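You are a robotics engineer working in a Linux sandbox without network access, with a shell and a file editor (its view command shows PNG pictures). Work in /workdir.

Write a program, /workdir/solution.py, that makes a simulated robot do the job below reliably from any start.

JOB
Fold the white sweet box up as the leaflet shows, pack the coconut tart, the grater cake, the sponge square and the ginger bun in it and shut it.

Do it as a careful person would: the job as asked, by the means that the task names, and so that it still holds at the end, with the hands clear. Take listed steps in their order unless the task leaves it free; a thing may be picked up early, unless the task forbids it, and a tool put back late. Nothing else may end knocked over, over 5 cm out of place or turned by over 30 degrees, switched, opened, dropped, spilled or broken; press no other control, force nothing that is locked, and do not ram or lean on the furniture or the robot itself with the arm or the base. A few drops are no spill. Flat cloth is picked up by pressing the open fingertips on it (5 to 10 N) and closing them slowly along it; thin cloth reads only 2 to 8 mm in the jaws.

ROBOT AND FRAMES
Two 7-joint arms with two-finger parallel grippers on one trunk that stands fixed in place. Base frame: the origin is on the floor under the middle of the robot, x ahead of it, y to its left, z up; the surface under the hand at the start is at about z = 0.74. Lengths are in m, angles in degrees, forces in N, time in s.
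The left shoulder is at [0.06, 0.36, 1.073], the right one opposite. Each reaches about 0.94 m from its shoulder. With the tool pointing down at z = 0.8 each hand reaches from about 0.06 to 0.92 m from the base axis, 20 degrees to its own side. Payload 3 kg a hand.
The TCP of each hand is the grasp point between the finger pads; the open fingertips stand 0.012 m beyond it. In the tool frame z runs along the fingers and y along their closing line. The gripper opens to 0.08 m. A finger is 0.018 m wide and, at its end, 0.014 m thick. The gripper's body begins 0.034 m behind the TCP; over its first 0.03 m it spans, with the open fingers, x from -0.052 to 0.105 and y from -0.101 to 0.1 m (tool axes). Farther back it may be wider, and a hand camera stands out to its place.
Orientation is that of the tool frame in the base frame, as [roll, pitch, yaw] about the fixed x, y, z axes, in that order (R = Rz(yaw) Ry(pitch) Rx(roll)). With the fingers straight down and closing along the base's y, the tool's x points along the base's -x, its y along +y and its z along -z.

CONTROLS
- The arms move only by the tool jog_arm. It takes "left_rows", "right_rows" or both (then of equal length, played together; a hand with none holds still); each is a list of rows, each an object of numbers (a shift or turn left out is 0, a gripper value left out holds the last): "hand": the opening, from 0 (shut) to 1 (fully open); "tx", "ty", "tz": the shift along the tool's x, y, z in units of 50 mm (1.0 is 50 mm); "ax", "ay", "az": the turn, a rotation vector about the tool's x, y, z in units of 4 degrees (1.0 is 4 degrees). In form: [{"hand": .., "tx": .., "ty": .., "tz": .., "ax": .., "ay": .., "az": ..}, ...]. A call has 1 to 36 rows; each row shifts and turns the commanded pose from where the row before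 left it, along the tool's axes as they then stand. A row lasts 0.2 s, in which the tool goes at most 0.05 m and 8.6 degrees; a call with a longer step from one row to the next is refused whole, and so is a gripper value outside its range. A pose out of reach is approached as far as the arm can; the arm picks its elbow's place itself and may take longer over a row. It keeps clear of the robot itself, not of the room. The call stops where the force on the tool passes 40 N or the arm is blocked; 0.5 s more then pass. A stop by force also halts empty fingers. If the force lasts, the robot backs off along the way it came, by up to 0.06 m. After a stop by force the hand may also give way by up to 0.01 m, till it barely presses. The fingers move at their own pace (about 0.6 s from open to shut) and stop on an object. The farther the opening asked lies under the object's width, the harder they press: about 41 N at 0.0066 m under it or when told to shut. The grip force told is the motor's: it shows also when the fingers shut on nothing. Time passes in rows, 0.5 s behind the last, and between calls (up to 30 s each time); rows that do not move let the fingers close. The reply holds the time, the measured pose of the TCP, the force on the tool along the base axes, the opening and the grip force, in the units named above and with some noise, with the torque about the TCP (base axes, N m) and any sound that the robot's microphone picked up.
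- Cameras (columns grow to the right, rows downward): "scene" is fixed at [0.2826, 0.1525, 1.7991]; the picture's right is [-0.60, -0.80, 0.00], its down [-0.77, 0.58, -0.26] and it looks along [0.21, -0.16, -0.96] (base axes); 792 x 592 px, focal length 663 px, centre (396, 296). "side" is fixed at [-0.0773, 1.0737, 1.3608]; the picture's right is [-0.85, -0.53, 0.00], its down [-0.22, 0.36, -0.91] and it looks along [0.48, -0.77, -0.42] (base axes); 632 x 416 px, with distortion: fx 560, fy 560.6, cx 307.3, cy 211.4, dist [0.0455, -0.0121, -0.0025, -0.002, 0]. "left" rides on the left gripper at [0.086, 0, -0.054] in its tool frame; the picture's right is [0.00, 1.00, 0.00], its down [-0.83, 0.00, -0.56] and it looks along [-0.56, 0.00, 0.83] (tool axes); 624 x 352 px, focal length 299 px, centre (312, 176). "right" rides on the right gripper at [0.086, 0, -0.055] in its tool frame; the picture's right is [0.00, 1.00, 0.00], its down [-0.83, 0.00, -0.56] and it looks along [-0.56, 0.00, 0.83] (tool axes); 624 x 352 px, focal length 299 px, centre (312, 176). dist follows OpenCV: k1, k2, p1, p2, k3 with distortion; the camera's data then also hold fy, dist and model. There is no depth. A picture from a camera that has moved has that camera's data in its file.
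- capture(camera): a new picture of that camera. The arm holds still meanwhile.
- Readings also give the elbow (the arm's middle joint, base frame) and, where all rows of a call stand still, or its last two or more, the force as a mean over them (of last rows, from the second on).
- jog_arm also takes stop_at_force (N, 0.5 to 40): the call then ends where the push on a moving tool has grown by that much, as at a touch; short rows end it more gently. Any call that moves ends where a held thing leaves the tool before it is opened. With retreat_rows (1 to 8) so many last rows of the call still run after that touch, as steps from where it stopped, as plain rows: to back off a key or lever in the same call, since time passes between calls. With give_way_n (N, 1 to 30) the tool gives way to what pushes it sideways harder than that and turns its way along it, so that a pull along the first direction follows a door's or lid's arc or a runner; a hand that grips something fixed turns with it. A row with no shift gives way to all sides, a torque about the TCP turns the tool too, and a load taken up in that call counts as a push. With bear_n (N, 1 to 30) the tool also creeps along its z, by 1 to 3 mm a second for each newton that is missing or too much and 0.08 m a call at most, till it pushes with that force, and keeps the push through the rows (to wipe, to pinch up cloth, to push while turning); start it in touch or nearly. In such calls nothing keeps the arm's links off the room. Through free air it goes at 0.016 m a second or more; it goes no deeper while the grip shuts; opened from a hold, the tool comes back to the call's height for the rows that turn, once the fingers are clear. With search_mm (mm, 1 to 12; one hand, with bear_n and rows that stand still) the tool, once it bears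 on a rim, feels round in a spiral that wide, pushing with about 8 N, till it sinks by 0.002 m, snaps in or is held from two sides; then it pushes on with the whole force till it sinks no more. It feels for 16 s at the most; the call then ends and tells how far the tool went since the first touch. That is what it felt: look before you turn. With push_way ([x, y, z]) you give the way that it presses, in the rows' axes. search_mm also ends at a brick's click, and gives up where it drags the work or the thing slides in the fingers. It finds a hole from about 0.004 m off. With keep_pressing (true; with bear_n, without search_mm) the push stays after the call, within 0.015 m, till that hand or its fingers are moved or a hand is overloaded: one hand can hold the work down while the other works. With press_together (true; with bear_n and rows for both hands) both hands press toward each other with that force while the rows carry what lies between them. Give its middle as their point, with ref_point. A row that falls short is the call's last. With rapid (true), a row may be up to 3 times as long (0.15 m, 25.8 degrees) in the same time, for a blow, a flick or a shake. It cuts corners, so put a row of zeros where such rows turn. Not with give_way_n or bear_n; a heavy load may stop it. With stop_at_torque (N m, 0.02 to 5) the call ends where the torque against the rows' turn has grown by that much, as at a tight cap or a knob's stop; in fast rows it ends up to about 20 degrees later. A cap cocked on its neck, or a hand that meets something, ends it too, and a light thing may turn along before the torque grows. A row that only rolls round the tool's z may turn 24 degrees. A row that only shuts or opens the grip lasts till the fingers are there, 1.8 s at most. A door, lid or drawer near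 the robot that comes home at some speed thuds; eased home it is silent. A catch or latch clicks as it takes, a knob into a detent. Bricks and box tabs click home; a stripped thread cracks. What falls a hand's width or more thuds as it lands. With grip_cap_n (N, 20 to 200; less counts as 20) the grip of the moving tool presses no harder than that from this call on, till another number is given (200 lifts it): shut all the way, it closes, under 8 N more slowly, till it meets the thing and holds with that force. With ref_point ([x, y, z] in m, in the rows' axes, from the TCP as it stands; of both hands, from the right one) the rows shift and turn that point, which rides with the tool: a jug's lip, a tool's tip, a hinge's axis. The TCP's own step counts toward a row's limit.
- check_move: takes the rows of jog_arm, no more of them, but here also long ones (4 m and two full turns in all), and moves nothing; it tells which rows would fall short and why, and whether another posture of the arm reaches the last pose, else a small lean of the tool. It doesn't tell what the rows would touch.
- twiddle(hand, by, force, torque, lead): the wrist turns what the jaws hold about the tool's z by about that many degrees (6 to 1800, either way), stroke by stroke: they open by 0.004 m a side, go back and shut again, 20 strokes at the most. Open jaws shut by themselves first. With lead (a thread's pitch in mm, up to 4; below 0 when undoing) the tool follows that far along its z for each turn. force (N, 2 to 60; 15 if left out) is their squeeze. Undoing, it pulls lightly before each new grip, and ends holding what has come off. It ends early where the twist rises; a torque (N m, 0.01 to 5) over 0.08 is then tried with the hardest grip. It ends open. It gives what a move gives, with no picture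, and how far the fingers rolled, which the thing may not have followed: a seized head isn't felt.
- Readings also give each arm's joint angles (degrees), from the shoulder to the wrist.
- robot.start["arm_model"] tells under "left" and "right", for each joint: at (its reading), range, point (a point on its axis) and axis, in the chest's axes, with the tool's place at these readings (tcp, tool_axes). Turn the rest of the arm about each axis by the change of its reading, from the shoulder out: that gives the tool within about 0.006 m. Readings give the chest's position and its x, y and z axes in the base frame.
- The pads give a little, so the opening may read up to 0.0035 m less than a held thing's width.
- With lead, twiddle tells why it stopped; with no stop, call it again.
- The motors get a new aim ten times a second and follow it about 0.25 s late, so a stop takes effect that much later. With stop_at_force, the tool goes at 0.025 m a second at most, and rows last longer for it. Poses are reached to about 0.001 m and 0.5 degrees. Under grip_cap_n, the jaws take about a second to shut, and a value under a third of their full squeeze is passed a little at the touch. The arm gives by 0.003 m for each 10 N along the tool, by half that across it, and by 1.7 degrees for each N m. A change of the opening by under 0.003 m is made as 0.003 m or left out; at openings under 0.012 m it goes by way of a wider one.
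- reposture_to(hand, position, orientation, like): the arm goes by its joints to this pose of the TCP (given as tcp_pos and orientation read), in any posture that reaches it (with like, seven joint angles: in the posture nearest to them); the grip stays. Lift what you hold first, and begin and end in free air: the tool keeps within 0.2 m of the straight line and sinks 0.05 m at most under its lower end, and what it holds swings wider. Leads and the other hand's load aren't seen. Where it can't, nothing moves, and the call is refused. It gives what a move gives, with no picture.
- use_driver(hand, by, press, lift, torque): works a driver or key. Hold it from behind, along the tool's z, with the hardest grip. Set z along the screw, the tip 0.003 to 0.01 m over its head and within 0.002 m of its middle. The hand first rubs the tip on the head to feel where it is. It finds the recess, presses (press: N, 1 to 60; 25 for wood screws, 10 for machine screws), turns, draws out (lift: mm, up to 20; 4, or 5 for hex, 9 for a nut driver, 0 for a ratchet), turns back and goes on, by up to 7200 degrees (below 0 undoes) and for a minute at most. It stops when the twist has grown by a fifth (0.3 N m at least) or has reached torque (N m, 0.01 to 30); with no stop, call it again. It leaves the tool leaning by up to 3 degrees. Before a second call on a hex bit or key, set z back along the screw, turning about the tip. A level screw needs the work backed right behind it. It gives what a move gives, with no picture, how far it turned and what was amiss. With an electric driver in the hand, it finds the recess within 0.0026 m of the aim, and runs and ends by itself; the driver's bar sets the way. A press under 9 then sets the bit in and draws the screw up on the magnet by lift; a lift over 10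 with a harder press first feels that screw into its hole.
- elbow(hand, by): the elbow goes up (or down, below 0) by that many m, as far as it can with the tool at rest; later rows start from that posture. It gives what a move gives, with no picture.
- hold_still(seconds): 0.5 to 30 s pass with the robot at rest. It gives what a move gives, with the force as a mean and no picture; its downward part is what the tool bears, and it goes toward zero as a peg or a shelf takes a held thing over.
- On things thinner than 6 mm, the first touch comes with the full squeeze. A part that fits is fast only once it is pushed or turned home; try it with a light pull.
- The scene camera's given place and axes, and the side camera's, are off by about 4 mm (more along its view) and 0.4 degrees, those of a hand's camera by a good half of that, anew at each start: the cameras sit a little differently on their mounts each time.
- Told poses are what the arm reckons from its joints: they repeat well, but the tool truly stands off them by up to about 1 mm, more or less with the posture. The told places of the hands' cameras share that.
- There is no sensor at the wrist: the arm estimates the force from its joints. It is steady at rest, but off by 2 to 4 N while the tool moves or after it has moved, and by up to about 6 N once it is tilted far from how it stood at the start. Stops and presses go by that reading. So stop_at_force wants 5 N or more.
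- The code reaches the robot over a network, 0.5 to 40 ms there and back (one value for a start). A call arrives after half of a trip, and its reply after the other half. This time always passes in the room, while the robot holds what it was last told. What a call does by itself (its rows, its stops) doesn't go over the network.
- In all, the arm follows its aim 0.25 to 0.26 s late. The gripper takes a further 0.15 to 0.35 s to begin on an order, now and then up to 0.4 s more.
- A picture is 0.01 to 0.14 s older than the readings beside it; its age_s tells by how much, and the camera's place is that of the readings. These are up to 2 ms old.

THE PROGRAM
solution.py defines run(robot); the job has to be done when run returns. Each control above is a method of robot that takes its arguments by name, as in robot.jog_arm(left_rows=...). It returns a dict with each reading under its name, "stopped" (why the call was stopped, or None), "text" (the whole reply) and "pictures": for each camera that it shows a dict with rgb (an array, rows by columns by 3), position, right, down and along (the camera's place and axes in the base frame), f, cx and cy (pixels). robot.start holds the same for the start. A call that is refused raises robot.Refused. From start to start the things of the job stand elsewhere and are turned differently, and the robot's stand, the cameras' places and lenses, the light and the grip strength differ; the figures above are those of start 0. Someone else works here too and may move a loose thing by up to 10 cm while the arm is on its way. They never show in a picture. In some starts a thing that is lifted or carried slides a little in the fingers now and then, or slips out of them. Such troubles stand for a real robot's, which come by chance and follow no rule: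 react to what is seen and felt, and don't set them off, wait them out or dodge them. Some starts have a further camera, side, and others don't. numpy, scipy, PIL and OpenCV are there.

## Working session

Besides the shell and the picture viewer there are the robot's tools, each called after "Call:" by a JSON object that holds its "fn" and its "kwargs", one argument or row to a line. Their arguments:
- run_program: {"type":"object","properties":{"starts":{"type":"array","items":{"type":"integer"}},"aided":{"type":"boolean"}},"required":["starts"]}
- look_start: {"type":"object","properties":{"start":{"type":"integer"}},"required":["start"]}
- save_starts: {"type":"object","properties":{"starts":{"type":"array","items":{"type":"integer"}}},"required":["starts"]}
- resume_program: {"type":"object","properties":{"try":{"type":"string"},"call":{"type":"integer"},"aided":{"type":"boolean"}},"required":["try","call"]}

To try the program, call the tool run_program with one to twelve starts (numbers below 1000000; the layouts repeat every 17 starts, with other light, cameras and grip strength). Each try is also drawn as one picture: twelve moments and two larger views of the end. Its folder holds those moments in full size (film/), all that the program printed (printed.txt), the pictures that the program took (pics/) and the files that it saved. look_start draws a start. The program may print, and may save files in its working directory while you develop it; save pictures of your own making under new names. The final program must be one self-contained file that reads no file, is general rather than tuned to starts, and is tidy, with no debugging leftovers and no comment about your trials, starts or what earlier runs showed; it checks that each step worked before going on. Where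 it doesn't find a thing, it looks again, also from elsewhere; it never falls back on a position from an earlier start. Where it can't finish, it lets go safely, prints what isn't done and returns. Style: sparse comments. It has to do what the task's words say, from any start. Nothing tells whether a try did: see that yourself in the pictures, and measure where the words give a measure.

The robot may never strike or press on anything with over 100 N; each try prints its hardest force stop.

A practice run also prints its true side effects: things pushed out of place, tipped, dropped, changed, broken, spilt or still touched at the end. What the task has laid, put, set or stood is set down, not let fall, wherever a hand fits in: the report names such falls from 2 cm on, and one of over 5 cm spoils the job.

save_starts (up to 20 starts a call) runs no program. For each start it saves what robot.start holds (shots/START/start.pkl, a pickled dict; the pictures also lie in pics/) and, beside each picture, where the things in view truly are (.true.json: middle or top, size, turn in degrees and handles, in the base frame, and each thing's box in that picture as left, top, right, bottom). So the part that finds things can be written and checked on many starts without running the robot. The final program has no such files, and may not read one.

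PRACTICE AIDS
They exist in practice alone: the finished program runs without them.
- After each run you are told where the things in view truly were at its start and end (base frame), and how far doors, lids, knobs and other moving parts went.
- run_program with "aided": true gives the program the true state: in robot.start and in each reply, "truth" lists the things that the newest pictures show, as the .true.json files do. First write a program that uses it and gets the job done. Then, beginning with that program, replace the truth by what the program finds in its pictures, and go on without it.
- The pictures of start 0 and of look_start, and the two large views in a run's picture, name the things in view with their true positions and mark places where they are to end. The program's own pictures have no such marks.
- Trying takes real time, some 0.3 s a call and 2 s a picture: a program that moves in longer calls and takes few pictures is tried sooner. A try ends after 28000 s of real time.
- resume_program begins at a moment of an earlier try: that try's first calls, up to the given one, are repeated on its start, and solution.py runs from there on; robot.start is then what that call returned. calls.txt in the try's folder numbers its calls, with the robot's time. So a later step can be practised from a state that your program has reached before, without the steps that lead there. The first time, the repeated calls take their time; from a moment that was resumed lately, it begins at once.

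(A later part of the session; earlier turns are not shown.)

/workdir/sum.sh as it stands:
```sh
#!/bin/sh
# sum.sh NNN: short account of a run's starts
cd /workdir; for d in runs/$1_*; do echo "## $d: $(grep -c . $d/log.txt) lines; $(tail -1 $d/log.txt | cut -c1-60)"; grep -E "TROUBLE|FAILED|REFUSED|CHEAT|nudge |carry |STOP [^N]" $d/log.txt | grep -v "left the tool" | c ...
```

Call:
{"fn": "run_program", "kwargs": {
  "starts": [17,18,19,20,22,25,26,27,28],
  "aided": true
}}

```text
start 17: the program ran to its end; ended at 912 s after 679 calls; force stops 0; side effects: none; picture: runs/124_start17/film.png
truly, at the start (base frame, m): white sweet box middle [0.533, 0.143, 0.741], turned 5.0 degrees; coconut tart middle [0.629, -0.336, 0.762], turned 9.0 degrees; white sweet box inside top [0.533, 0.145, 0.743], turned 5.0 degrees; grater cake middle [0.616, -0.255, 0.762], turned 13.0 degrees; sponge square middle [0.604, -0.174, 0.762], turned 4.0 degrees; ginger bun middle [0.591, -0.093, 0.762], turned 9.0 degrees; white sweet box front wall middle [0.542, 0.032, 0.741], turned to -0.0 degrees (shut 90.0, open 0.0); white sweet box wall top middle [0.544, 0.005, 0.741], turned to -0.0 degrees (shut 90.0, open 0.0); white sweet box left side middle [0.428, 0.135, 0.741], turned to -0.0 degrees (shut 90.0, open 0.0); white sweet box inner wall middle [0.547, -0.023, 0.741], turned to 0.0 degrees (shut 90.0, open 0.0); white sweet box right side middle [0.639, 0.152, 0.741], turned to 0.0 degrees (shut 90.0, open 0.0); white sweet box left front ear middle [0.437, 0.023, 0.741], turned to -0.0 degrees (shut 90.0, open 0.0); white sweet box right front ear middle [0.648, 0.04, 0.741], turned to -0.0 degrees (shut 90.0, open 0.0); white sweet box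 back wall middle [0.525, 0.254, 0.741], turned to -0.0 degrees (shut 90.0, open 0.0); white sweet box left back ear middle [0.419, 0.245, 0.741], turned to 0.0 degrees (shut 90.0, open 0.0); white sweet box right back ear middle [0.63, 0.262, 0.741], turned to 0.0 degrees (shut 90.0, open 0.0)
truly, at the end (base frame, m): white sweet box middle [0.562, 0.116, 0.741], turned 20.0 degrees; coconut tart middle [0.583, 0.163, 0.753], turned 30.0 degrees; white sweet box inside top [0.562, 0.117, 0.743], turned 20.0 degrees; grater cake middle [0.517, 0.139, 0.753], turned 156.0 degrees; sponge square middle [0.605, 0.096, 0.753], turned 155.0 degrees; ginger bun middle [0.542, 0.072, 0.753], turned 74.0 degrees
truly, parts that move: white sweet box front wall turns from 90 (shut) to 0 (open) degrees: -0 at the start, -0.2 to 90.5 on the way, 89.5 at the end; white sweet box wall top turns from 90 (shut) to 0 (open) degrees: -0 at the start, -0.1 to 97.2 on the way, 80.6 at the end; white sweet box left side turns from 90 (shut) to 0 (open) degrees: -0 at the start, -0.1 to 150 on the way, 89.3 at the end; white sweet box inner wall turns from 90 (shut) to 0 (open) degrees: 0 at the start, -1 to 108.3 on the way, 98.5 at the end; white sweet box right side turns from 90 (shut) to 0 (open) degrees: 0 at the start, 0 to 149.1 on the way, 89.3 at the end; white sweet box left front ear turns from 90 (shut) to 0 (open) degrees: -0 at the start, -34.1 to 108.1 on the way, 89.6 at the end; white sweet box right front ear turns from 90 (shut) to 0 (open) degrees: -0 at the start, -30.2 to 107.2 on the way, 89.6 at the end; white sweet box back wall turns from 90 (shut) to 0 (open) degrees: -0 at the start, -1.4 to 90.5 on the way, 90.5 at the end
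Done.

start 18: the program ran to its end; ended at 1082 s after 710 calls; force stops 0; side effects: none; picture: runs/124_start18/film.png
truly, at the start (base frame, m): white sweet box middle [0.382, 0.224, 0.741], turned -16.0 degrees; coconut tart middle [0.568, -0.017, 0.762], turned -162.0 degrees; white sweet box inside top [0.383, 0.226, 0.743], turned -16.0 degrees; grater cake middle [0.593, -0.095, 0.762], turned -158.0 degrees; sponge square middle [0.619, -0.173, 0.762], turned -167.0 degrees; ginger bun middle [0.644, -0.251, 0.762], turned -162.0 degrees; white sweet box right side middle [0.485, 0.195, 0.741], turned to 0.0 degrees (shut 90.0, open 0.0); white sweet box right back ear middle [0.514, 0.302, 0.741], turned to 0.0 degrees (shut 90.0, open 0.0); cooling board middle [0.606, -0.134, 0.746], turned -162.0 degrees; leaflet middle [0.752, 0.352, 0.873], turned -87.0 degrees; white sweet box back wall middle [0.412, 0.331, 0.741], turned to -0.0 degrees (shut 90.0, open 0.0); white sweet box right front ear middle [0.454, 0.087, 0.741], turned to -0.0 degrees (shut 90.0, open 0.0); white sweet box right lid wing middle [0.534, 0.41, 0.741], turned to 0.0 degrees (shut 90.0, open 0.0); white sweet box front wall middle [0.352, 0.117, 0.741], turned to -0.0 degrees (shut 90.0, open 0.0); white sweet box lid middle [0.441, 0.433, 0.741], turned to 0.0 degrees (shut 90.0, open 0.0); white sweet box wall top middle [0.345, 0.09, 0.741], turned to -0.0 degrees (shut 90.0, open 0.0)
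truly, at the end (base frame, m): white sweet box middle [0.495, 0.118, 0.741], turned 8.0 degrees; coconut tart middle [0.523, 0.159, 0.753], turned -109.0 degrees; white sweet box inside top [0.494, 0.12, 0.743], turned 8.0 degrees; grater cake middle [0.452, 0.149, 0.753], turned -37.0 degrees; sponge square middle [0.531, 0.092, 0.753], turned -36.0 degrees; ginger bun middle [0.465, 0.081, 0.753], turned -109.0 degrees
truly, parts that move: white sweet box right side turns from 90 (shut) to 0 (open) degrees: 0 at the start, 0 to 149.5 on the way, 88.9 at the end; white sweet box right back ear turns from 90 (shut) to 0 (open) degrees: 0 at the start, -32.5 to 155.2 on the way, 89.1 at the end; white sweet box back wall turns from 90 (shut) to 0 (open) degrees: -0 at the start, -0.9 to 90.5 on the way, 90.5 at the end; white sweet box right front ear turns from 90 (shut) to 0 (open) degrees: -0 at the start, -31.9 to 107.3 on the way, 89.6 at the end; white sweet box right lid wing turns from 90 (shut) to 0 (open) degrees: 0 at the start, 0 to 120.4 on the way, 87.8 at the end; white sweet box front wall turns from 90 (shut) to 0 (open) degrees: -0 at the start, -0.7 to 90.5 on the way, 89.4 at the end; white sweet box lid turns from 90 (shut) to 0 (open) degrees: 0 at the start, -4.1 to 91 on the way, 91 at the end; white sweet box wall top turns from 90 (shut) to 0 (open) degrees: -0 at the start, -0.1 to 97.4 on the way, 83.6 at the end
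Done.

start 19: the program ran to its end; ended at 869 s after 639 calls; force stops 0; side effects: none; picture: runs/124_start19/film.png
truly, at the start (base frame, m): white sweet box middle [0.517, 0.191, 0.741], turned 50.0 degrees; coconut tart middle [0.457, -0.146, 0.762], turned -87.0 degrees; white sweet box inside top [0.516, 0.192, 0.743], turned 50.0 degrees; grater cake middle [0.539, -0.142, 0.762], turned -83.0 degrees; sponge square middle [0.621, -0.139, 0.762], turned -92.0 degrees; ginger bun middle [0.703, -0.135, 0.762], turned -87.0 degrees; white sweet box back wall middle [0.432, 0.262, 0.741], turned to -0.0 degrees (shut 90.0, open 0.0); white sweet box right side middle [0.585, 0.272, 0.741], turned to -0.0 degrees (shut 90.0, open 0.0); white sweet box right back ear middle [0.5, 0.343, 0.741], turned to 0.0 degrees (shut 90.0, open 0.0); white sweet box left side middle [0.449, 0.109, 0.741], turned to 0.0 degrees (shut 90.0, open 0.0); white sweet box front wall middle [0.603, 0.119, 0.741], turned to -0.0 degrees (shut 90.0, open 0.0); white sweet box left back ear middle [0.364, 0.18, 0.741], turned to 0.0 degrees (shut 90.0, open 0.0); white sweet box right front ear middle [0.672, 0.2, 0.741], turned to -0.0 degrees (shut 90.0, open 0.0); white sweet box wall top middle [0.624, 0.102, 0.741], turned to -0.0 degrees (shut 90.0, open 0.0); cooling board middle [0.58, -0.14, 0.746], turned -87.0 degrees; white sweet box lid middle [0.35, 0.329, 0.741], turned to -0.0 degrees (shut 90.0, open 0.0)
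truly, at the end (base frame, m): white sweet box middle [0.559, 0.19, 0.741], turned 4.0 degrees; coconut tart middle [0.592, 0.23, 0.753], turned -39.0 degrees; white sweet box inside top [0.559, 0.192, 0.743], turned 4.0 degrees; grater cake middle [0.523, 0.226, 0.753], turned 48.0 degrees; sponge square middle [0.597, 0.158, 0.753], turned 48.0 degrees; ginger bun middle [0.527, 0.154, 0.753], turned -38.0 degrees
truly, parts that move: white sweet box back wall turns from 90 (shut) to 0 (open) degrees: -0 at the start, -1.1 to 90.5 on the way, 90.5 at the end; white sweet box right side turns from 90 (shut) to 0 (open) degrees: -0 at the start, -0 to 149.3 on the way, 89.4 at the end; white sweet box right back ear turns from 90 (shut) to 0 (open) degrees: 0 at the start, -31.6 to 154.6 on the way, 89 at the end; white sweet box left side turns from 90 (shut) to 0 (open) degrees: 0 at the start, 0 to 149.8 on the way, 89.4 at the end; white sweet box front wall turns from 90 (shut) to 0 (open) degrees: -0 at the start, -0.9 to 92.3 on the way, 89.4 at the end; white sweet box left back ear turns from 90 (shut) to 0 (open) degrees: 0 at the start, -33.8 to 155 on the way, 90 at the end; white sweet box right front ear turns from 90 (shut) to 0 (open) degrees: -0 at the start, -31 to 121.6 on the way, 89.6 at the end; white sweet box wall top turns from 90 (shut) to 0 (open) degrees: -0 at the start, -0.1 to 96.7 on the way, 85 at the end
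Done.

start 20: the program ran to its end; ended at 921 s after 663 calls; force stops 0; side effects: none; picture: runs/124_start20/film.png
truly, at the start (base frame, m): white sweet box middle [0.501, 0.208, 0.741], turned -7.0 degrees; coconut tart middle [0.635, -0.133, 0.762], turned 162.0 degrees; white sweet box inside top [0.501, 0.21, 0.743], turned -7.0 degrees; grater cake middle [0.609, -0.211, 0.762], turned 166.0 degrees; sponge square middle [0.583, -0.288, 0.762], turned 157.0 degrees; ginger bun middle [0.557, -0.366, 0.762], turned 162.0 degrees; white sweet box right side middle [0.606, 0.194, 0.741], turned to 0.0 degrees (shut 90.0, open 0.0); white sweet box right front ear middle [0.592, 0.083, 0.741], turned to -0.0 degrees (shut 90.0, open 0.0); white sweet box front wall middle [0.487, 0.097, 0.741], turned to -0.0 degrees (shut 90.0, open 0.0); white sweet box right back ear middle [0.62, 0.304, 0.741], turned to 0.0 degrees (shut 90.0, open 0.0); white sweet box wall top middle [0.483, 0.07, 0.741], turned to -0.0 degrees (shut 90.0, open 0.0); white sweet box inner wall middle [0.48, 0.043, 0.741], turned to 0.0 degrees (shut 90.0, open 0.0); cooling board middle [0.596, -0.25, 0.746], turned 162.0 degrees; leaflet middle [0.872, 0.053, 0.873], turned -83.0 degrees; white sweet box back wall middle [0.515, 0.318, 0.741], turned to -0.0 degrees (shut 90.0, open 0.0); white sweet box left side middle [0.395, 0.221, 0.741], turned to 0.0 degrees (shut 90.0, open 0.0)
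truly, at the end (base frame, m): white sweet box middle [0.531, 0.197, 0.741], turned 4.0 degrees; coconut tart middle [0.564, 0.236, 0.753], turned -150.0 degrees; white sweet box inside top [0.531, 0.199, 0.743], turned 4.0 degrees; grater cake middle [0.493, 0.232, 0.753], turned -41.0 degrees; sponge square middle [0.568, 0.167, 0.753], turned -41.0 degrees; ginger bun middle [0.499, 0.162, 0.753], turned 166.0 degrees
truly, parts that move: white sweet box right side turns from 90 (shut) to 0 (open) degrees: 0 at the start, 0 to 149 on the way, 89.4 at the end; white sweet box right front ear turns from 90 (shut) to 0 (open) degrees: -0 at the start, -29.8 to 107.9 on the way, 89.6 at the end; white sweet box front wall turns from 90 (shut) to 0 (open) degrees: -0 at the start, -0.2 to 90.5 on the way, 89.5 at the end; white sweet box right back ear turns from 90 (shut) to 0 (open) degrees: 0 at the start, -30.3 to 154.4 on the way, 89 at the end; white sweet box wall top turns from 90 (shut) to 0 (open) degrees: -0 at the start, -0.1 to 97.6 on the way, 79.3 at the end; white sweet box inner wall turns from 90 (shut) to 0 (open) degrees: 0 at the start, 0 to 110.5 on the way, 99.7 at the end; white sweet box back wall turns from 90 (shut) to 0 (open) degrees: -0 at the start, -0.9 to 90.5 on the way, 90.5 at the end; white sweet box left side turns from 90 (shut) to 0 (open) degrees: 0 at the start, -0.1 to 148.9 on the way, 89.4 at the end
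Done.

start 22: the program ran to its end; ended at 1146 s after 837 calls; force stops 0; side effects: none; picture: runs/124_start22/film.png
truly, at the start (base frame, m): white sweet box middle [0.615, 0.233, 0.741], turned -31.0 degrees; coconut tart middle [0.789, -0.263, 0.762], turned 23.0 degrees; white sweet box inside top [0.616, 0.235, 0.743], turned -31.0 degrees; grater cake middle [0.757, -0.187, 0.762], turned 27.0 degrees; sponge square middle [0.725, -0.112, 0.762], turned 18.0 degrees; ginger bun middle [0.693, -0.036, 0.762], turned 23.0 degrees; white sweet box left side middle [0.524, 0.288, 0.741], turned to 0.0 degrees (shut 90.0, open 0.0); white sweet box front wall middle [0.558, 0.138, 0.741], turned to -0.0 degrees (shut 90.0, open 0.0); white sweet box left front ear middle [0.466, 0.191, 0.741], turned to -0.0 degrees (shut 90.0, open 0.0); white sweet box wall top middle [0.544, 0.114, 0.741], turned to -0.0 degrees (shut 90.0, open 0.0); white sweet box inner wall middle [0.53, 0.09, 0.741], turned to 0.0 degrees (shut 90.0, open 0.0); white sweet box left back ear middle [0.581, 0.383, 0.741], turned to 0.0 degrees (shut 90.0, open 0.0); white sweet box back wall middle [0.672, 0.329, 0.741], turned to -0.0 degrees (shut 90.0, open 0.0); white sweet box right side middle [0.706, 0.179, 0.741], turned to 0.0 degrees (shut 90.0, open 0.0); white sweet box right front ear middle [0.648, 0.082, 0.741], turned to -0.0 degrees (shut 90.0, open 0.0); cooling board middle [0.741, -0.149, 0.746], turned 23.0 degrees
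truly, at the end (base frame, m): white sweet box middle [0.563, 0.118, 0.741], turned 20.0 degrees; coconut tart middle [0.584, 0.165, 0.753], turned 88.0 degrees; white sweet box inside top [0.563, 0.12, 0.743], turned 20.0 degrees; grater cake middle [0.518, 0.141, 0.753], turned 155.0 degrees; sponge square middle [0.608, 0.098, 0.753], turned 65.0 degrees; ginger bun middle [0.543, 0.077, 0.753], turned 88.0 degrees
truly, parts that move: white sweet box left side turns from 90 (shut) to 0 (open) degrees: 0 at the start, -0.1 to 150.7 on the way, 89.3 at the end; white sweet box front wall turns from 90 (shut) to 0 (open) degrees: -0 at the start, -0.2 to 90.5 on the way, 89.4 at the end; white sweet box left front ear turns from 90 (shut) to 0 (open) degrees: -0 at the start, -36.9 to 107.8 on the way, 89.6 at the end; white sweet box wall top turns from 90 (shut) to 0 (open) degrees: -0 at the start, -0.1 to 97.7 on the way, 85.2 at the end; white sweet box inner wall turns from 90 (shut) to 0 (open) degrees: 0 at the start, 0 to 98 on the way, 94 at the end; white sweet box left back ear turns from 90 (shut) to 0 (open) degrees: 0 at the start, -37.4 to 154.7 on the way, 90 at the end; white sweet box back wall turns from 90 (shut) to 0 (open) degrees: -0 at the start, -1.2 to 90.2 on the way, 90.2 at the end; white sweet box right side turns from 90 (shut) to 0 (open) degrees: 0 at the start, 0 to 148.4 on the way, 89.3 at the end
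fold_side: the far side slips off the pad
Done.

start 25: the program ran to its end; ended at 745 s after 554 calls; force stops 0; side effects: none; picture: runs/124_start25/film.png
truly, at the start (base frame, m): white sweet box middle [0.594, 0.172, 0.741], turned 26.0 degrees; coconut tart middle [0.608, -0.134, 0.762], turned -78.0 degrees; white sweet box inside top [0.594, 0.174, 0.743], turned 26.0 degrees; grater cake middle [0.688, -0.117, 0.762], turned -74.0 degrees; sponge square middle [0.768, -0.1, 0.762], turned -83.0 degrees; ginger bun middle [0.848, -0.082, 0.762], turned -78.0 degrees; white sweet box back wall middle [0.545, 0.272, 0.741], turned to -0.0 degrees (shut 90.0, open 0.0); white sweet box left back ear middle [0.45, 0.225, 0.741], turned to 0.0 degrees (shut 90.0, open 0.0); white sweet box left side middle [0.499, 0.125, 0.741], turned to 0.0 degrees (shut 90.0, open 0.0); white sweet box lid middle [0.498, 0.367, 0.741], turned to 0.0 degrees (shut 90.0, open 0.0); white sweet box left lid wing middle [0.411, 0.328, 0.741], turned to 0.0 degrees (shut 90.0, open 0.0); white sweet box right back ear middle [0.641, 0.318, 0.741], turned to 0.0 degrees (shut 90.0, open 0.0); cooling board middle [0.728, -0.108, 0.746], turned -78.0 degrees; white sweet box right side middle [0.69, 0.219, 0.741], turned to -0.0 degrees (shut 90.0, open 0.0); white sweet box right lid wing middle [0.583, 0.412, 0.741], turned to 0.0 degrees (shut 90.0, open 0.0); white sweet box front wall middle [0.643, 0.072, 0.741], turned to -0.0 degrees (shut 90.0, open 0.0)
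truly, at the end (base frame, m): white sweet box middle [0.556, 0.265, 0.742], turned 3.0 degrees; coconut tart middle [0.608, -0.134, 0.762], turned -78.0 degrees; white sweet box inside top [0.556, 0.267, 0.743], turned 3.0 degrees; grater cake middle [0.688, -0.117, 0.762], turned -74.0 degrees; sponge square middle [0.768, -0.1, 0.762], turned -83.0 degrees; ginger bun middle [0.848, -0.082, 0.762], turned -78.0 degrees; white sweet box lid flap middle [0.542, 0.584, 0.742], turned to -0.0 degrees (shut 90.0, open 0.0); white sweet box lid middle [0.547, 0.483, 0.742], turned to 0.0 degrees (shut 90.0, open 0.0); white sweet box left lid wing middle [0.451, 0.481, 0.742], turned to 0.9 degrees (shut 90.0, open 0.0); white sweet box right lid wing middle [0.643, 0.49, 0.742], turned to 0.6 degrees (shut 90.0, open 0.0); white sweet box left back ear middle [0.497, 0.348, 0.768], turned to 86.3 degrees (shut 90.0, open 0.0); white sweet box back wall middle [0.552, 0.377, 0.742], turned to -0.0 degrees (shut 90.0, open 0.0)
truly, parts that move: white sweet box back wall turns from 90 (shut) to 0 (open) degrees: -0 at the start, -2.1 to 4.1 on the way, -0 at the end; white sweet box left back ear turns from 90 (shut) to 0 (open) degrees: 0 at the start, -33.8 to 154.8 on the way, 86.3 at the end; white sweet box left side turns from 90 (shut) to 0 (open) degrees: 0 at the start, 0 to 149.8 on the way, 86.6 at the end; white sweet box lid turns from 90 (shut) to 0 (open) degrees: 0 at the start, -0.9 to 0.5 on the way, 0 at the end; white sweet box left lid wing turns from 90 (shut) to 0 (open) degrees: 0 at the start, 0 to 1.4 on the way, 0.9 at the end; white sweet box right back ear turns from 90 (shut) to 0 (open) degrees: 0 at the start, -28.4 to 154.4 on the way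, 86.1 at the end; white sweet box right side turns from 90 (shut) to 0 (open) degrees: -0 at the start, -0.1 to 148.4 on the way, 86.2 at the end; white sweet box right lid wing turns from 90 (shut) to 0 (open) degrees: 0 at the start, 0 to 0.9 on the way, 0.6 at the end
fold_front: the tabs do not click
fold_front: the tabs do not click
fold_front: the strip catches on the ears
fold_front: the strip catches on the ears
Not done: fold_front, fold_lid_parts, bend_lid, pack coconut tart, pack grater cake, pack sponge square, pack ginger bun, fold_lid_in, shut_lid

start 26: the program ran to its end; ended at 959 s after 727 calls; force stops 0; side effects: none; picture: runs/124_start26/film.png
truly, at the start (base frame, m): white sweet box middle [0.636, 0.156, 0.741], turned 10.0 degrees; coconut tart middle [0.817, -0.266, 0.762], turned 109.0 degrees; white sweet box inside top [0.636, 0.158, 0.743], turned 10.0 degrees; grater cake middle [0.74, -0.294, 0.762], turned 113.0 degrees; sponge square middle [0.663, -0.321, 0.762], turned 104.0 degrees; ginger bun middle [0.585, -0.348, 0.762], turned 109.0 degrees; white sweet box right side middle [0.741, 0.175, 0.741], turned to 0.0 degrees (shut 90.0, open 0.0); white sweet box back wall middle [0.617, 0.266, 0.741], turned to -0.0 degrees (shut 90.0, open 0.0); white sweet box right back ear middle [0.721, 0.284, 0.741], turned to 0.0 degrees (shut 90.0, open 0.0); white sweet box front wall middle [0.656, 0.047, 0.741], turned to -0.0 degrees (shut 90.0, open 0.0); white sweet box left side middle [0.532, 0.138, 0.741], turned to 0.0 degrees (shut 90.0, open 0.0); white sweet box right front ear middle [0.76, 0.064, 0.741], turned to -0.0 degrees (shut 90.0, open 0.0); white sweet box left back ear middle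 [0.512, 0.247, 0.741], turned to 0.0 degrees (shut 90.0, open 0.0); white sweet box wall top middle [0.66, 0.019, 0.741], turned to -0.0 degrees (shut 90.0, open 0.0); white sweet box inner wall middle [0.665, -0.008, 0.741], turned to 0.0 degrees (shut 90.0, open 0.0); white sweet box left front ear middle [0.551, 0.027, 0.741], turned to -0.0 degrees (shut 90.0, open 0.0)
truly, at the end (base frame, m): white sweet box middle [0.596, 0.116, 0.741], turned 20.0 degrees; coconut tart middle [0.617, 0.163, 0.753], turned 174.0 degrees; white sweet box inside top [0.596, 0.118, 0.743], turned 20.0 degrees; grater cake middle [0.553, 0.139, 0.753], turned -115.0 degrees; sponge square middle [0.641, 0.098, 0.753], turned -115.0 degrees; ginger bun middle [0.577, 0.073, 0.753], turned 174.0 degrees
truly, parts that move: white sweet box right side turns from 90 (shut) to 0 (open) degrees: 0 at the start, 0 to 149 on the way, 89.3 at the end; white sweet box back wall turns from 90 (shut) to 0 (open) degrees: -0 at the start, -1 to 90.5 on the way, 90.5 at the end; white sweet box right back ear turns from 90 (shut) to 0 (open) degrees: 0 at the start, -30.4 to 154.5 on the way, 89.1 at the end; white sweet box front wall turns from 90 (shut) to 0 (open) degrees: -0 at the start, -0.2 to 90.5 on the way, 89.4 at the end; white sweet box left side turns from 90 (shut) to 0 (open) degrees: 0 at the start, -0.1 to 151.8 on the way, 89.3 at the end; white sweet box right front ear turns from 90 (shut) to 0 (open) degrees: -0 at the start, -29.9 to 107.9 on the way, 89.6 at the end; white sweet box left back ear turns from 90 (shut) to 0 (open) degrees: 0 at the start, -41.4 to 154.4 on the way, 90 at the end; white sweet box wall top turns from 90 (shut) to 0 (open) degrees: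 -0 at the start, -0.1 to 97.7 on the way, 88.6 at the end
Done.

start 27: the program ran to its end; ended at 912 s after 668 calls; force stops 0; side effects: none; picture: runs/124_start27/film.png
truly, at the start (base frame, m): white sweet box middle [0.635, 0.219, 0.741], turned 5.0 degrees; coconut tart middle [0.633, -0.254, 0.762], turned -23.0 degrees; white sweet box inside top [0.635, 0.22, 0.743], turned 5.0 degrees; grater cake middle [0.665, -0.178, 0.762], turned -19.0 degrees; sponge square middle [0.698, -0.103, 0.762], turned -28.0 degrees; ginger bun middle [0.73, -0.027, 0.762], turned -23.0 degrees; white sweet box left side middle [0.529, 0.209, 0.741], turned to 0.0 degrees (shut 90.0, open 0.0); white sweet box left front ear middle [0.539, 0.097, 0.741], turned to -0.0 degrees (shut 90.0, open 0.0); white sweet box left back ear middle [0.52, 0.32, 0.741], turned to 0.0 degrees (shut 90.0, open 0.0); cooling board middle [0.681, -0.14, 0.746], turned -23.0 degrees; white sweet box front wall middle [0.645, 0.108, 0.741], turned to -0.0 degrees (shut 90.0, open 0.0); white sweet box back wall middle [0.625, 0.329, 0.741], turned to -0.0 degrees (shut 90.0, open 0.0); white sweet box wall top middle [0.647, 0.08, 0.741], turned to -0.0 degrees (shut 90.0, open 0.0); white sweet box inner wall middle [0.649, 0.053, 0.741], turned to 0.0 degrees (shut 90.0, open 0.0); white sweet box right side middle [0.741, 0.228, 0.741], turned to 0.0 degrees (shut 90.0, open 0.0); white sweet box left lid wing middle [0.52, 0.43, 0.741], turned to 0.0 degrees (shut 90.0, open 0.0)
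truly, at the end (base frame, m): white sweet box middle [0.562, 0.117, 0.741], turned 20.0 degrees; coconut tart middle [0.582, 0.165, 0.753], turned 41.0 degrees; white sweet box inside top [0.561, 0.119, 0.743], turned 20.0 degrees; grater cake middle [0.517, 0.141, 0.753], turned 155.0 degrees; sponge square middle [0.606, 0.098, 0.753], turned 65.0 degrees; ginger bun middle [0.54, 0.075, 0.753], turned 42.0 degrees
truly, parts that move: white sweet box left side turns from 90 (shut) to 0 (open) degrees: 0 at the start, -0.1 to 149.9 on the way, 89.3 at the end; white sweet box left front ear turns from 90 (shut) to 0 (open) degrees: -0 at the start, -33.5 to 108.7 on the way, 89.6 at the end; white sweet box left back ear turns from 90 (shut) to 0 (open) degrees: 0 at the start, -34 to 155.2 on the way, 89.9 at the end; white sweet box front wall turns from 90 (shut) to 0 (open) degrees: -0 at the start, -0.6 to 90.5 on the way, 89.5 at the end; white sweet box back wall turns from 90 (shut) to 0 (open) degrees: -0 at the start, -1.3 to 90.5 on the way, 90.5 at the end; white sweet box wall top turns from 90 (shut) to 0 (open) degrees: -0 at the start, -0.1 to 98.2 on the way, 80.7 at the end; white sweet box inner wall turns from 90 (shut) to 0 (open) degrees: 0 at the start, 0 to 109.5 on the way, 98.4 at the end; white sweet box right side turns from 90 (shut) to 0 (open) degrees: 0 at the start, 0 to 148.8 on the way, 89.3 at the end
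Done.

start 28: the program ran to its end; ended at 1087 s after 802 calls; force stops 1, the hardest at 40 N; side effects: none; picture: runs/124_start28/film.png
truly, at the start (base frame, m): white sweet box middle [0.574, 0.115, 0.741], turned 11.0 degrees; coconut tart middle [0.527, -0.385, 0.762], turned -12.0 degrees; white sweet box inside top [0.573, 0.116, 0.743], turned 11.0 degrees; grater cake middle [0.544, -0.305, 0.762], turned -8.0 degrees; sponge square middle [0.562, -0.225, 0.762], turned -17.0 degrees; ginger bun middle [0.579, -0.145, 0.762], turned -12.0 degrees; white sweet box left side middle [0.469, 0.094, 0.741], turned to 0.0 degrees (shut 90.0, open 0.0); white sweet box left front ear middle [0.491, -0.016, 0.741], turned to -0.0 degrees (shut 90.0, open 0.0); cooling board middle [0.553, -0.265, 0.746], turned -12.0 degrees; white sweet box front wall middle [0.595, 0.005, 0.741], turned to -0.0 degrees (shut 90.0, open 0.0); white sweet box left back ear middle [0.448, 0.203, 0.741], turned to 0.0 degrees (shut 90.0, open 0.0); white sweet box wall top middle [0.6, -0.022, 0.741], turned to -0.0 degrees (shut 90.0, open 0.0); white sweet box inner wall middle [0.606, -0.049, 0.741], turned to 0.0 degrees (shut 90.0, open 0.0); white sweet box back wall middle [0.552, 0.224, 0.741], turned to -0.0 degrees (shut 90.0, open 0.0); white sweet box right side middle [0.678, 0.135, 0.741], turned to 0.0 degrees (shut 90.0, open 0.0); white sweet box right front ear middle [0.699, 0.025, 0.741], turned to -0.0 degrees (shut 90.0, open 0.0)
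truly, at the end (base frame, m): white sweet box middle [0.562, 0.118, 0.741], turned 20.0 degrees; coconut tart middle [0.582, 0.163, 0.753], turned 8.0 degrees; white sweet box inside top [0.561, 0.119, 0.743], turned 20.0 degrees; grater cake middle [0.515, 0.14, 0.753], turned 155.0 degrees; sponge square middle [0.605, 0.099, 0.753], turned 155.0 degrees; ginger bun middle [0.54, 0.075, 0.753], turned 53.0 degrees
truly, parts that move: white sweet box left side turns from 90 (shut) to 0 (open) degrees: 0 at the start, -0.1 to 149.9 on the way, 89.3 at the end; white sweet box left front ear turns from 90 (shut) to 0 (open) degrees: -0 at the start, -33.4 to 108.2 on the way, 89.6 at the end; white sweet box front wall turns from 90 (shut) to 0 (open) degrees: -0 at the start, -0.2 to 90.5 on the way, 89.5 at the end; white sweet box left back ear turns from 90 (shut) to 0 (open) degrees: 0 at the start, -33.9 to 155 on the way, 90 at the end; white sweet box wall top turns from 90 (shut) to 0 (open) degrees: -0 at the start, -0.1 to 97.5 on the way, 78.9 at the end; white sweet box inner wall turns from 90 (shut) to 0 (open) degrees: 0 at the start, -0.2 to 111 on the way, 100.1 at the end; white sweet box back wall turns from 90 (shut) to 0 (open) degrees: -0 at the start, -0.9 to 90.3 on the way, 90.3 at the end; white sweet box right side turns from 90 (shut) to 0 (open) degrees: 0 at the start, 0 to 148.7 on the way, 89.3 at the end
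fold_front: the tabs do not click
fold_front: stopped in row 1 (right hand): the force on the tool passed its limit at 40 N (the readings are from after the stop); the commanded pose is now the measured one
Done.
```

```bash
cd /workdir; ./sum.sh 124; for d in runs/124_*; do grep -c " stroke " $d/log.txt; done | xargs
```

```text
## runs/124_start17: 256 lines; END t=912 pics 141
93 carry [529.  142.8   5.3] [560. 235.   4.]
468 carry [559.3 232.7   2.9] [560. 120.  20.]
## runs/124_start18: 269 lines; END t=1082 pics 151
98 carry [378.7 223.8 -15.2] [464. 200.  16.]
158 carry [461.2 198.8  15.7] [464. 200.  16.]
247 carry [466.1 200.2  15.4] [464. 270.   4.]
372 carry [464.  270.7   3.4] [511. 265.  14.]
500 carry [510.1 266.3  13.8] [496. 120.   8.]
## runs/124_start19: 245 lines; END t=869 pics 135
92 carry [517.5 188.4  50.4] [560. 200.   4.]
## runs/124_start20: 251 lines; END t=921 pics 135
140 carry [495.3 208.4  -6.9] [528. 200.   4.]
## runs/124_start22: 283 lines; END t=1146 pics 158
173 TROUBLE the far side slips off the pad
395 carry [599.7 242.4 -23.9] [560. 200.   4.]
632 carry [559.7 201.    3.3] [560. 120.  20.]
## runs/124_start25: 219 lines; END t=745 pics 103
38 nudge 0 30
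103 carry [566.2 159.6  25.1] [560. 200.   4.]
395 TROUBLE the tabs do not click
475 TROUBLE the tabs do not click
511 TROUBLE the strip catches on the ears
547 TROUBLE the strip catches on the ears
## runs/124_start26: 259 lines; END t=959 pics 145
265 carry [629.8 156.3  13. ] [560. 200.   4.]
528 carry [560.4 202.1   4.6] [592. 120.  20.]
## runs/124_start27: 258 lines; END t=912 pics 139
122 carry [628.9 217.6   5.7] [560. 200.   4.]
464 carry [566.6 201.6   4.8] [560. 120.  20.]
## runs/124_start28: 307 lines; END t=1087 pics 155
213 carry [570.5 112.2  11.1] [560. 200.   4.]
386 TROUBLE the tabs do not click
439 jog_arm TEXT [] STOP stopped in row 1 (right hand): the force on the tool passed its limit at 40 N (the readings are from after the stop); the commanded pose is now t
439 TROUBLE stopped in row 1 (right hand): the force on the tool passed its limit at 40 N (the readings are from after the stop); the commanded pose is now the measured o
593 carry [564.  210.    2.8] [560. 120.  20.]
16:06:25
3 2 2 2 8 3 5 2 3
```

```bash
cd /workdir; F="sed -E s/(RB|LB|BW|LID|FL|RW|LW)\??=[0-9-]+.//g"; sed -n '/== raise_front/,/395 halt/p' runs/124_start25/log.txt | $F | cut -c1-170; echo; sed -n '/== raise_front/,/386 halt/p' runs/124_start28/log.txt | $F | cut -c1-170 | tail -32
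```

```text
273 == raise_front t=367
273 plan r 0 room 40
276 look rl d0 sh0.84 [561. 202.   3.] err[-0.1 -0.6 -0.2]  0.3s
284 prelude r[   0. -155.   16.] e[ 0.1 -0.4  0.9] w73.9/0 LS?=86 RS?=85 LF=60 RF=60 box[0.1 0.6 2. ] 0 t0
299 stroke r[   1. -131.   62.] e[ 1.1 -4.   1.1] w74.4/2 LS?=86 RS?=85 FW=6 LF=60 RF=60 WT=33 IW=14 box[0.2 1.6 1. ] 0 t0
303 look rl d1 sh0.87 [561. 203.   3.] err[ 0.1 -0.9 -0.4] WT=13(13)~2.3 0.5s
311 prelude r[   0. -155.   16.] e[ 0.5 -0.4  0.3] w73.9/0 LS?=86 RS?=85 LF=60 RF=60 WT=14 box[-0.1  0.9  1. ] 0 t0
326 stroke r[   1. -116.   61.] e[ 0.6 -1.9  0.5] w74.2/2 LS?=86 RS?=85 FW=10 LF=60 RF=60 WT=50 IW=12 box[-0.1  0.9  1. ] 0 t0
330 look rl d0 sh0.88 [561. 203.   3.] err[ 0.1 -0.8 -0.2] WT=26(24)~2.3 0.6s
334 shut r[  -0. -176.   34.] e[-0.1  1.2  6.5] w8.4/42 LS?=86 RS?=85 LF=60 RF=60 WT=26 IW=9 box[-0.1  0.8  2. ] 0 t0
336 flip r[  -0. -158.   54.] e[-0.1 -2.   1.5] w1.9/42 LS?=86 RS?=85 FW=3 LF=60 RF=60 WT=51 IW=14 box[-0.1  0.8  1. ] 0 t0
338 front up r[  0. -81. 102.] e[ 0.2 -2.5  1.4] w1.9/42 LS?=86 RS?=85 FW=72 LF=83 RF=82 WT=36 IW=2 box[0.9 0.7 3. ] 0 t1
344 look rl d0 sh0.87 [561. 203.   3.] err[ 0.3 -0.7 -0.2] FW=38(37)~2.0 WT=23(28)~4.8 IW=6(1) 0.7s
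344 plan r 0 room 53
347 look rl d0 sh0.94 [561. 203.   3.] err[ 0.4 -0.6 -0.2] WT=24(28) LF=60(64) 0.3s
350 roll r[   0. -184.   85.] e[ 0.5 -0.3  0.5] w51.8/0 LS?=86 RS?=85 FW=37 LF=64 RF=63 WT=33 IW=2 box[-0.4  0.7  1. ] 0 t0
351 roll r[   0. -145.   94.] e[-0.   0.1  0. ] w51.8/0 LS?=86 RS?=85 FW=57 LF=76 RF=76 WT=42 IW=5 box[-0.4  0.7  1. ] 0 t0
352 roll r[   0. -116.   88.] e[0.  0.1 0.8] w51.8/0 LS?=86 RS?=85 FW=69 LF=82 RF=82 WT=59 IW=10 box[-0.4  0.7  1. ] 0 t0
353 roll r[  0. -96.  75.] e[0.2 2.  3.1] w52.1/0 LS?=86 RS?=85 FW=82 LF=100 RF=100 WT=69 IW=13 box[-0.4  0.7  1. ] 0 t0
354 roll r[  0. -88.  62.] e[0.1 1.4 1.7] w52.1/0 LS=89 RS?=85 FW=88 LF=92 RF=92 WT=87 IW=11 box[-0.4  0.7  1. ] 0 t0
355 roll r[  0. -88.  53.] e[0.1 1.8 3.4] w52.1/0 LS=90 RS?=85 FW=89 LF=90 RF=90 WT=98 IW=21 box[-0.4  0.7  1. ] 0 t0
356 roll r[  0. -93.  46.] e[0.2 3.6 3.5] w52.6/2 LS=90 RS?=85 FW=89 LF=90 RF=90 WT=98 IW=44 box[-0.4  0.7  1. ] 0 t0
358 hooked r[ -0. -73.  30.] e[-0.1  0.9  1.4] w35.8/1 LS=90 RS?=90 FW=88 LF=90 RF=90 WT=97 IW=48 box[-0.4  0.7  1. ] 0 t0
363 pinched r[  1. -83.  29.] e[0.9 0.2 1.4] w8.9/42 LS?=90 RS=90 FW=90 LF=90 RF=90 WT=68 IW=112 box[ 0.5 -0.4  2. ] 0 t0
365 palm r[  1. -83.  20.] e[0.9 0.6 4.7] w13.9/0 LS?=90 RS=90 FW=90 LF=90 RF=90 WT=70 IW=106 box[ 0.5 -0.4  1. ] 0 t0
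367 slot r[  1. -83.  20.] e[1.  0.8 4.8] w11.5/6 LS?=90 RS=90 FW=90 LF=90 RF=90 WT=70 IW=107 box[ 0.5 -0.4  1. ] 0 t0
370 palm r[  0. -83.  20.] e[0.4 0.6 5.7] w14.4/0 LS?=90 RS=90 FW=90 LF=90 RF=90 WT=70 IW=106 box[-0.5 -0.3  1. ] 0 t0
372 slot r[  0. -83.  20.] e[0.4 0.5 5.8] w11.3/11 LS?=90 RS=90 FW=90 LF=90 RF=90 WT=70 IW=107 box[-0.5 -0.3  2. ] 0 t0
375 palm r[  1. -83.  20.] e[0.7 0.6 3.9] w14.2/0 LS?=90 RS=90 FW=90 LF=90 RF=90 WT=70 IW=107 box[-0.5 -0.3  1. ] 0 t0
377 slot r[  1. -83.  20.] e[0.8 0.3 4. ] w9.1/29 LS?=90 RS=90 FW=90 LF=90 RF=90 WT=71 IW=110 box[-0.4  0.7  2. ] 0 t0
380 palm r[  0. -83.  20.] e[0.3 0.5 6.7] w13.9/0 LS?=90 RS=90 FW=90 LF=90 RF=90 WT=70 IW=106 box[-0.5 -0.3  1. ] 0 t0
382 slot r[  1. -83.  20.] e[0.7 1.  7.1] w8.9/42 LS?=90 RS=90 FW=90 LF=90 RF=90 WT=71 IW=109 box[-0.4  0.7  2. ] 0 t0
385 palm r[  0. -83.  20.] e[0.2 0.5 7.7] w12.7/5 LS?=90 RS=90 FW=90 LF=90 RF=90 WT=70 IW=105 box[-0.5 -1.3  1. ] 0 t0
387 slot r[  0. -83.  20.] e[0.4 0.2 7.9] w11.8/12 LS?=90 RS=90 FW=90 LF=90 RF=90 WT=70 IW=106 box[-0.5 -1.3  2. ] 0 t0
390 palm r[  0. -83.  20.] e[0.3 0.2 5. ] w13.7/0 LS?=90 RS=90 FW=90 LF=90 RF=90 WT=70 IW=106 box[-0.5 -1.3  1. ] 0 t0
392 slot r[  0. -83.  20.] e[0.4 0.5 5.1] w8.9/42 LS?=90 RS=89 FW=90 LF=90 RF=90 WT=69 IW=111 box[-0.4  0.7  2. ] 0 t0
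395 TROUBLE the tabs do not click
395 halt l[ -1. 135.  81.] e[-0.1 -0.2 -0.1] w69.6/0 r[ -0. -56.  28.] e[-0.5 -0.5  0.2] w75.6/0 LS=87 RS=87 FW=52 LF=85 RF=85 WT=54 IW=63 box[-1.5 20.7  2. ] -1 t0

302 prelude r[  -0. -155.   16.] e[-0.4 -0.2  0.7] w74.5/0 LS?=86 LF=60 WT=15 IW=1 RS?=81 RF=60 box[0.3 1.1 2. ] -0 t0
317 stroke r[   0. -107.   62.] e[ 0.1 -0.5  1.1] w74.9/2 LS?=86 LF=60 FW=9 WT=59 IW=12 RS?=81 RF=60 box[0.3 1.1 1. ] -0 t0
321 look rl d0 sh0.90 [561. 201.   4.] err[-0.2 -1.3  0.1] WT=31(30)~2.2 0.6s
325 shut r[  -0. -173.   38.] e[-0.2  2.4  6.6] w7.0/43 LS?=86 LF=60 WT=32 IW=9 RS?=81 RF=60 box[0.3 1.3 2. ] -0 t0
327 flip r[  -0. -156.   54.] e[-0.2 -0.8  1.9] w2.1/44 LS?=86 LF=60 FW=2 WT=54 IW=11 RS?=81 RF=60 box[0.3 1.3 1. ] -0 t0
329 front up r[  0. -80. 103.] e[ 0.3 -1.5  2. ] w2.1/43 LS?=86 LF=82 FW=71 WT=37 IW=2 RS?=81 RF=82 box[1.3 1.2 3. ] -0 t1
335 look rl d1 sh0.92 [561. 201.   4.] err[-0.2 -0.8 -0. ] FW=37(37)~1.9 WT=27(31)~4.7 IW=6(1) 0.7s
335 plan r 0 room 53
338 look rl d0 sh0.91 [561. 201.   4.] err[ 0.2 -0.6  0.1] IW=6(1) 0.3s
341 roll r[  -0. -184.   85.] e[-0.1 -0.4  0.6] w51.9/0 LS?=86 LF=64 FW=37 WT=33 IW=1 RS?=81 RF=63 box[-0.2  0.6  1. ] -0 t0
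342 roll r[  -0. -146.   94.] e[-0.1 -0.2  0.1] w51.9/0 LS?=86 LF=74 FW=54 WT=46 IW=5 RS?=81 RF=74 box[-0.2  0.6  1. ] -0 t0
343 roll r[  -0. -115.   88.] e[-0.1  0.8  1.2] w51.9/0 LS?=86 LF=81 FW=67 WT=63 IW=9 RS?=81 RF=81 box[-0.2  0.6  1. ] -0 t0
344 roll r[ -0. -96.  76.] e[-0.2  1.6  4.2] w52.1/0 LS?=86 LF=98 FW=79 WT=71 IW=13 RS?=81 RF=98 box[-0.2  0.6  1. ] -0 t0
345 roll r[ -0. -88.  63.] e[-0.1  1.2  3.1] w52.1/0 LS=89 LF=89 FW=85 WT=89 IW=11 RS?=81 RF=89 box[-0.2  0.6  1. ] -0 t0
346 roll r[ -0. -88.  55.] e[-0.2  1.8  4.6] w52.1/0 LS=90 LF=90 FW=88 WT=97 IW=21 RS?=81 RF=90 box[-0.2  0.6  1. ] -0 t0
347 roll r[ -0. -93.  47.] e[-0.3  3.4  3.9] w52.6/3 LS=90 LF=90 FW=88 WT=98 IW=46 RS?=81 RF=90 box[-0.2  0.6  1. ] -0 t0
349 hooked r[ -0. -73.  31.] e[-0.2  1.3  1.9] w35.7/0 LS=90 LF=90 FW=88 WT=97 IW=48 RS?=81 RF=90 box[-0.2  0.6  1. ] -0 t0
354 pinched r[  0. -83.  30.] e[0.1 0.3 2.1] w8.9/43 LS?=90 LF=90 FW=90 WT=71 IW=109 RS=90 RF=90 box[-0.2 -0.4  2. ] -0 t0
356 palm r[  1. -82.  20.] e[0.7 1.4 5.4] w13.9/0 LS?=90 LF=90 FW=90 WT=70 IW=108 RS=90 RF=90 box[-0.2 -0.4  1. ] -0 t0
358 slot r[  1. -82.  21.] e[0.8 1.2 5.5] w10.6/4 LS?=90 LF=90 FW=90 WT=70 IW=109 RS=90 RF=90 box[-0.2 -0.4  2. ] -0 t0
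361 palm r[  0. -83.  21.] e[0.2 0.8 6.5] w13.7/0 LS?=90 LF=90 FW=90 WT=70 IW=108 RS=90 RF=90 box[-0.2 -0.4  1. ] -0 t0
363 slot r[  1. -83.  21.] e[0.5 0.9 6.5] w10.6/6 LS?=90 LF=90 FW=90 WT=70 IW=108 RS=90 RF=90 box[-0.2 -0.4  2. ] -0 t0
366 palm r[  0. -83.  21.] e[0.4 0.9 4.6] w13.5/0 LS?=90 LF=90 FW=90 WT=70 IW=108 RS=90 RF=90 box[-1.2 -0.3  2. ] -0 t0
368 slot r[  0. -83.  21.] e[0.2 0.8 4.5] w10.8/2 LS?=90 LF=90 FW=90 WT=70 IW=108 RS=90 RF=90 box[-0.2 -0.4  1. ] -0 t0
371 palm r[  0. -83.  20.] e[0.4 0.9 7.4] w13.9/0 LS?=90 LF=90 FW=90 WT=70 IW=108 RS=90 RF=90 box[-0.2 -0.4  1. ] -0 t0
373 slot r[  1. -83.  20.] e[0.6 0.8 7.4] w8.9/43 LS?=90 LF=90 FW=90 WT=71 IW=109 RS=90 RF=90 box[-0.2 -0.4  2. ] -0 t0
376 palm r[  1. -82.  20.] e[0.5 1.1 8.3] w13.9/0 LS?=90 LF=90 FW=90 WT=70 IW=108 RS=90 RF=90 box[-0.2 -0.4  1. ] -0 t0
378 slot r[  1. -82.  21.] e[1.  1.3 8.6] w10.6/4 LS?=90 LF=90 FW=90 WT=69 IW=109 RS=90 RF=90 box[-0.2 -0.4  1. ] -0 t0
381 palm r[  0. -83.  21.] e[0.4 0.4 5.5] w13.7/0 LS?=90 LF=90 FW=90 WT=70 IW=108 RS=90 RF=90 box[-1.2 -0.3  1. ] -0 t0
383 slot r[  1. -82.  21.] e[0.7 1.2 5.6] w8.9/43 LS?=90 LF=90 FW=90 WT=70 IW=110 RS=90 RF=90 box[-0.2  0.6  2. ] -0 t0
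386 TROUBLE the tabs do not click
386 halt l[ -1. 135.  80.] e[ 0.3 -0.  -0.9] w70.5/0 r[ -0. -55.  28.] e[-0.5  0.1  0.3] w76.4/0 LS=90 LF=90 FW=90 WT=70 IW=107 RS=90 RF=90 box[-1.3 11.7  1. ] -0 t0
```

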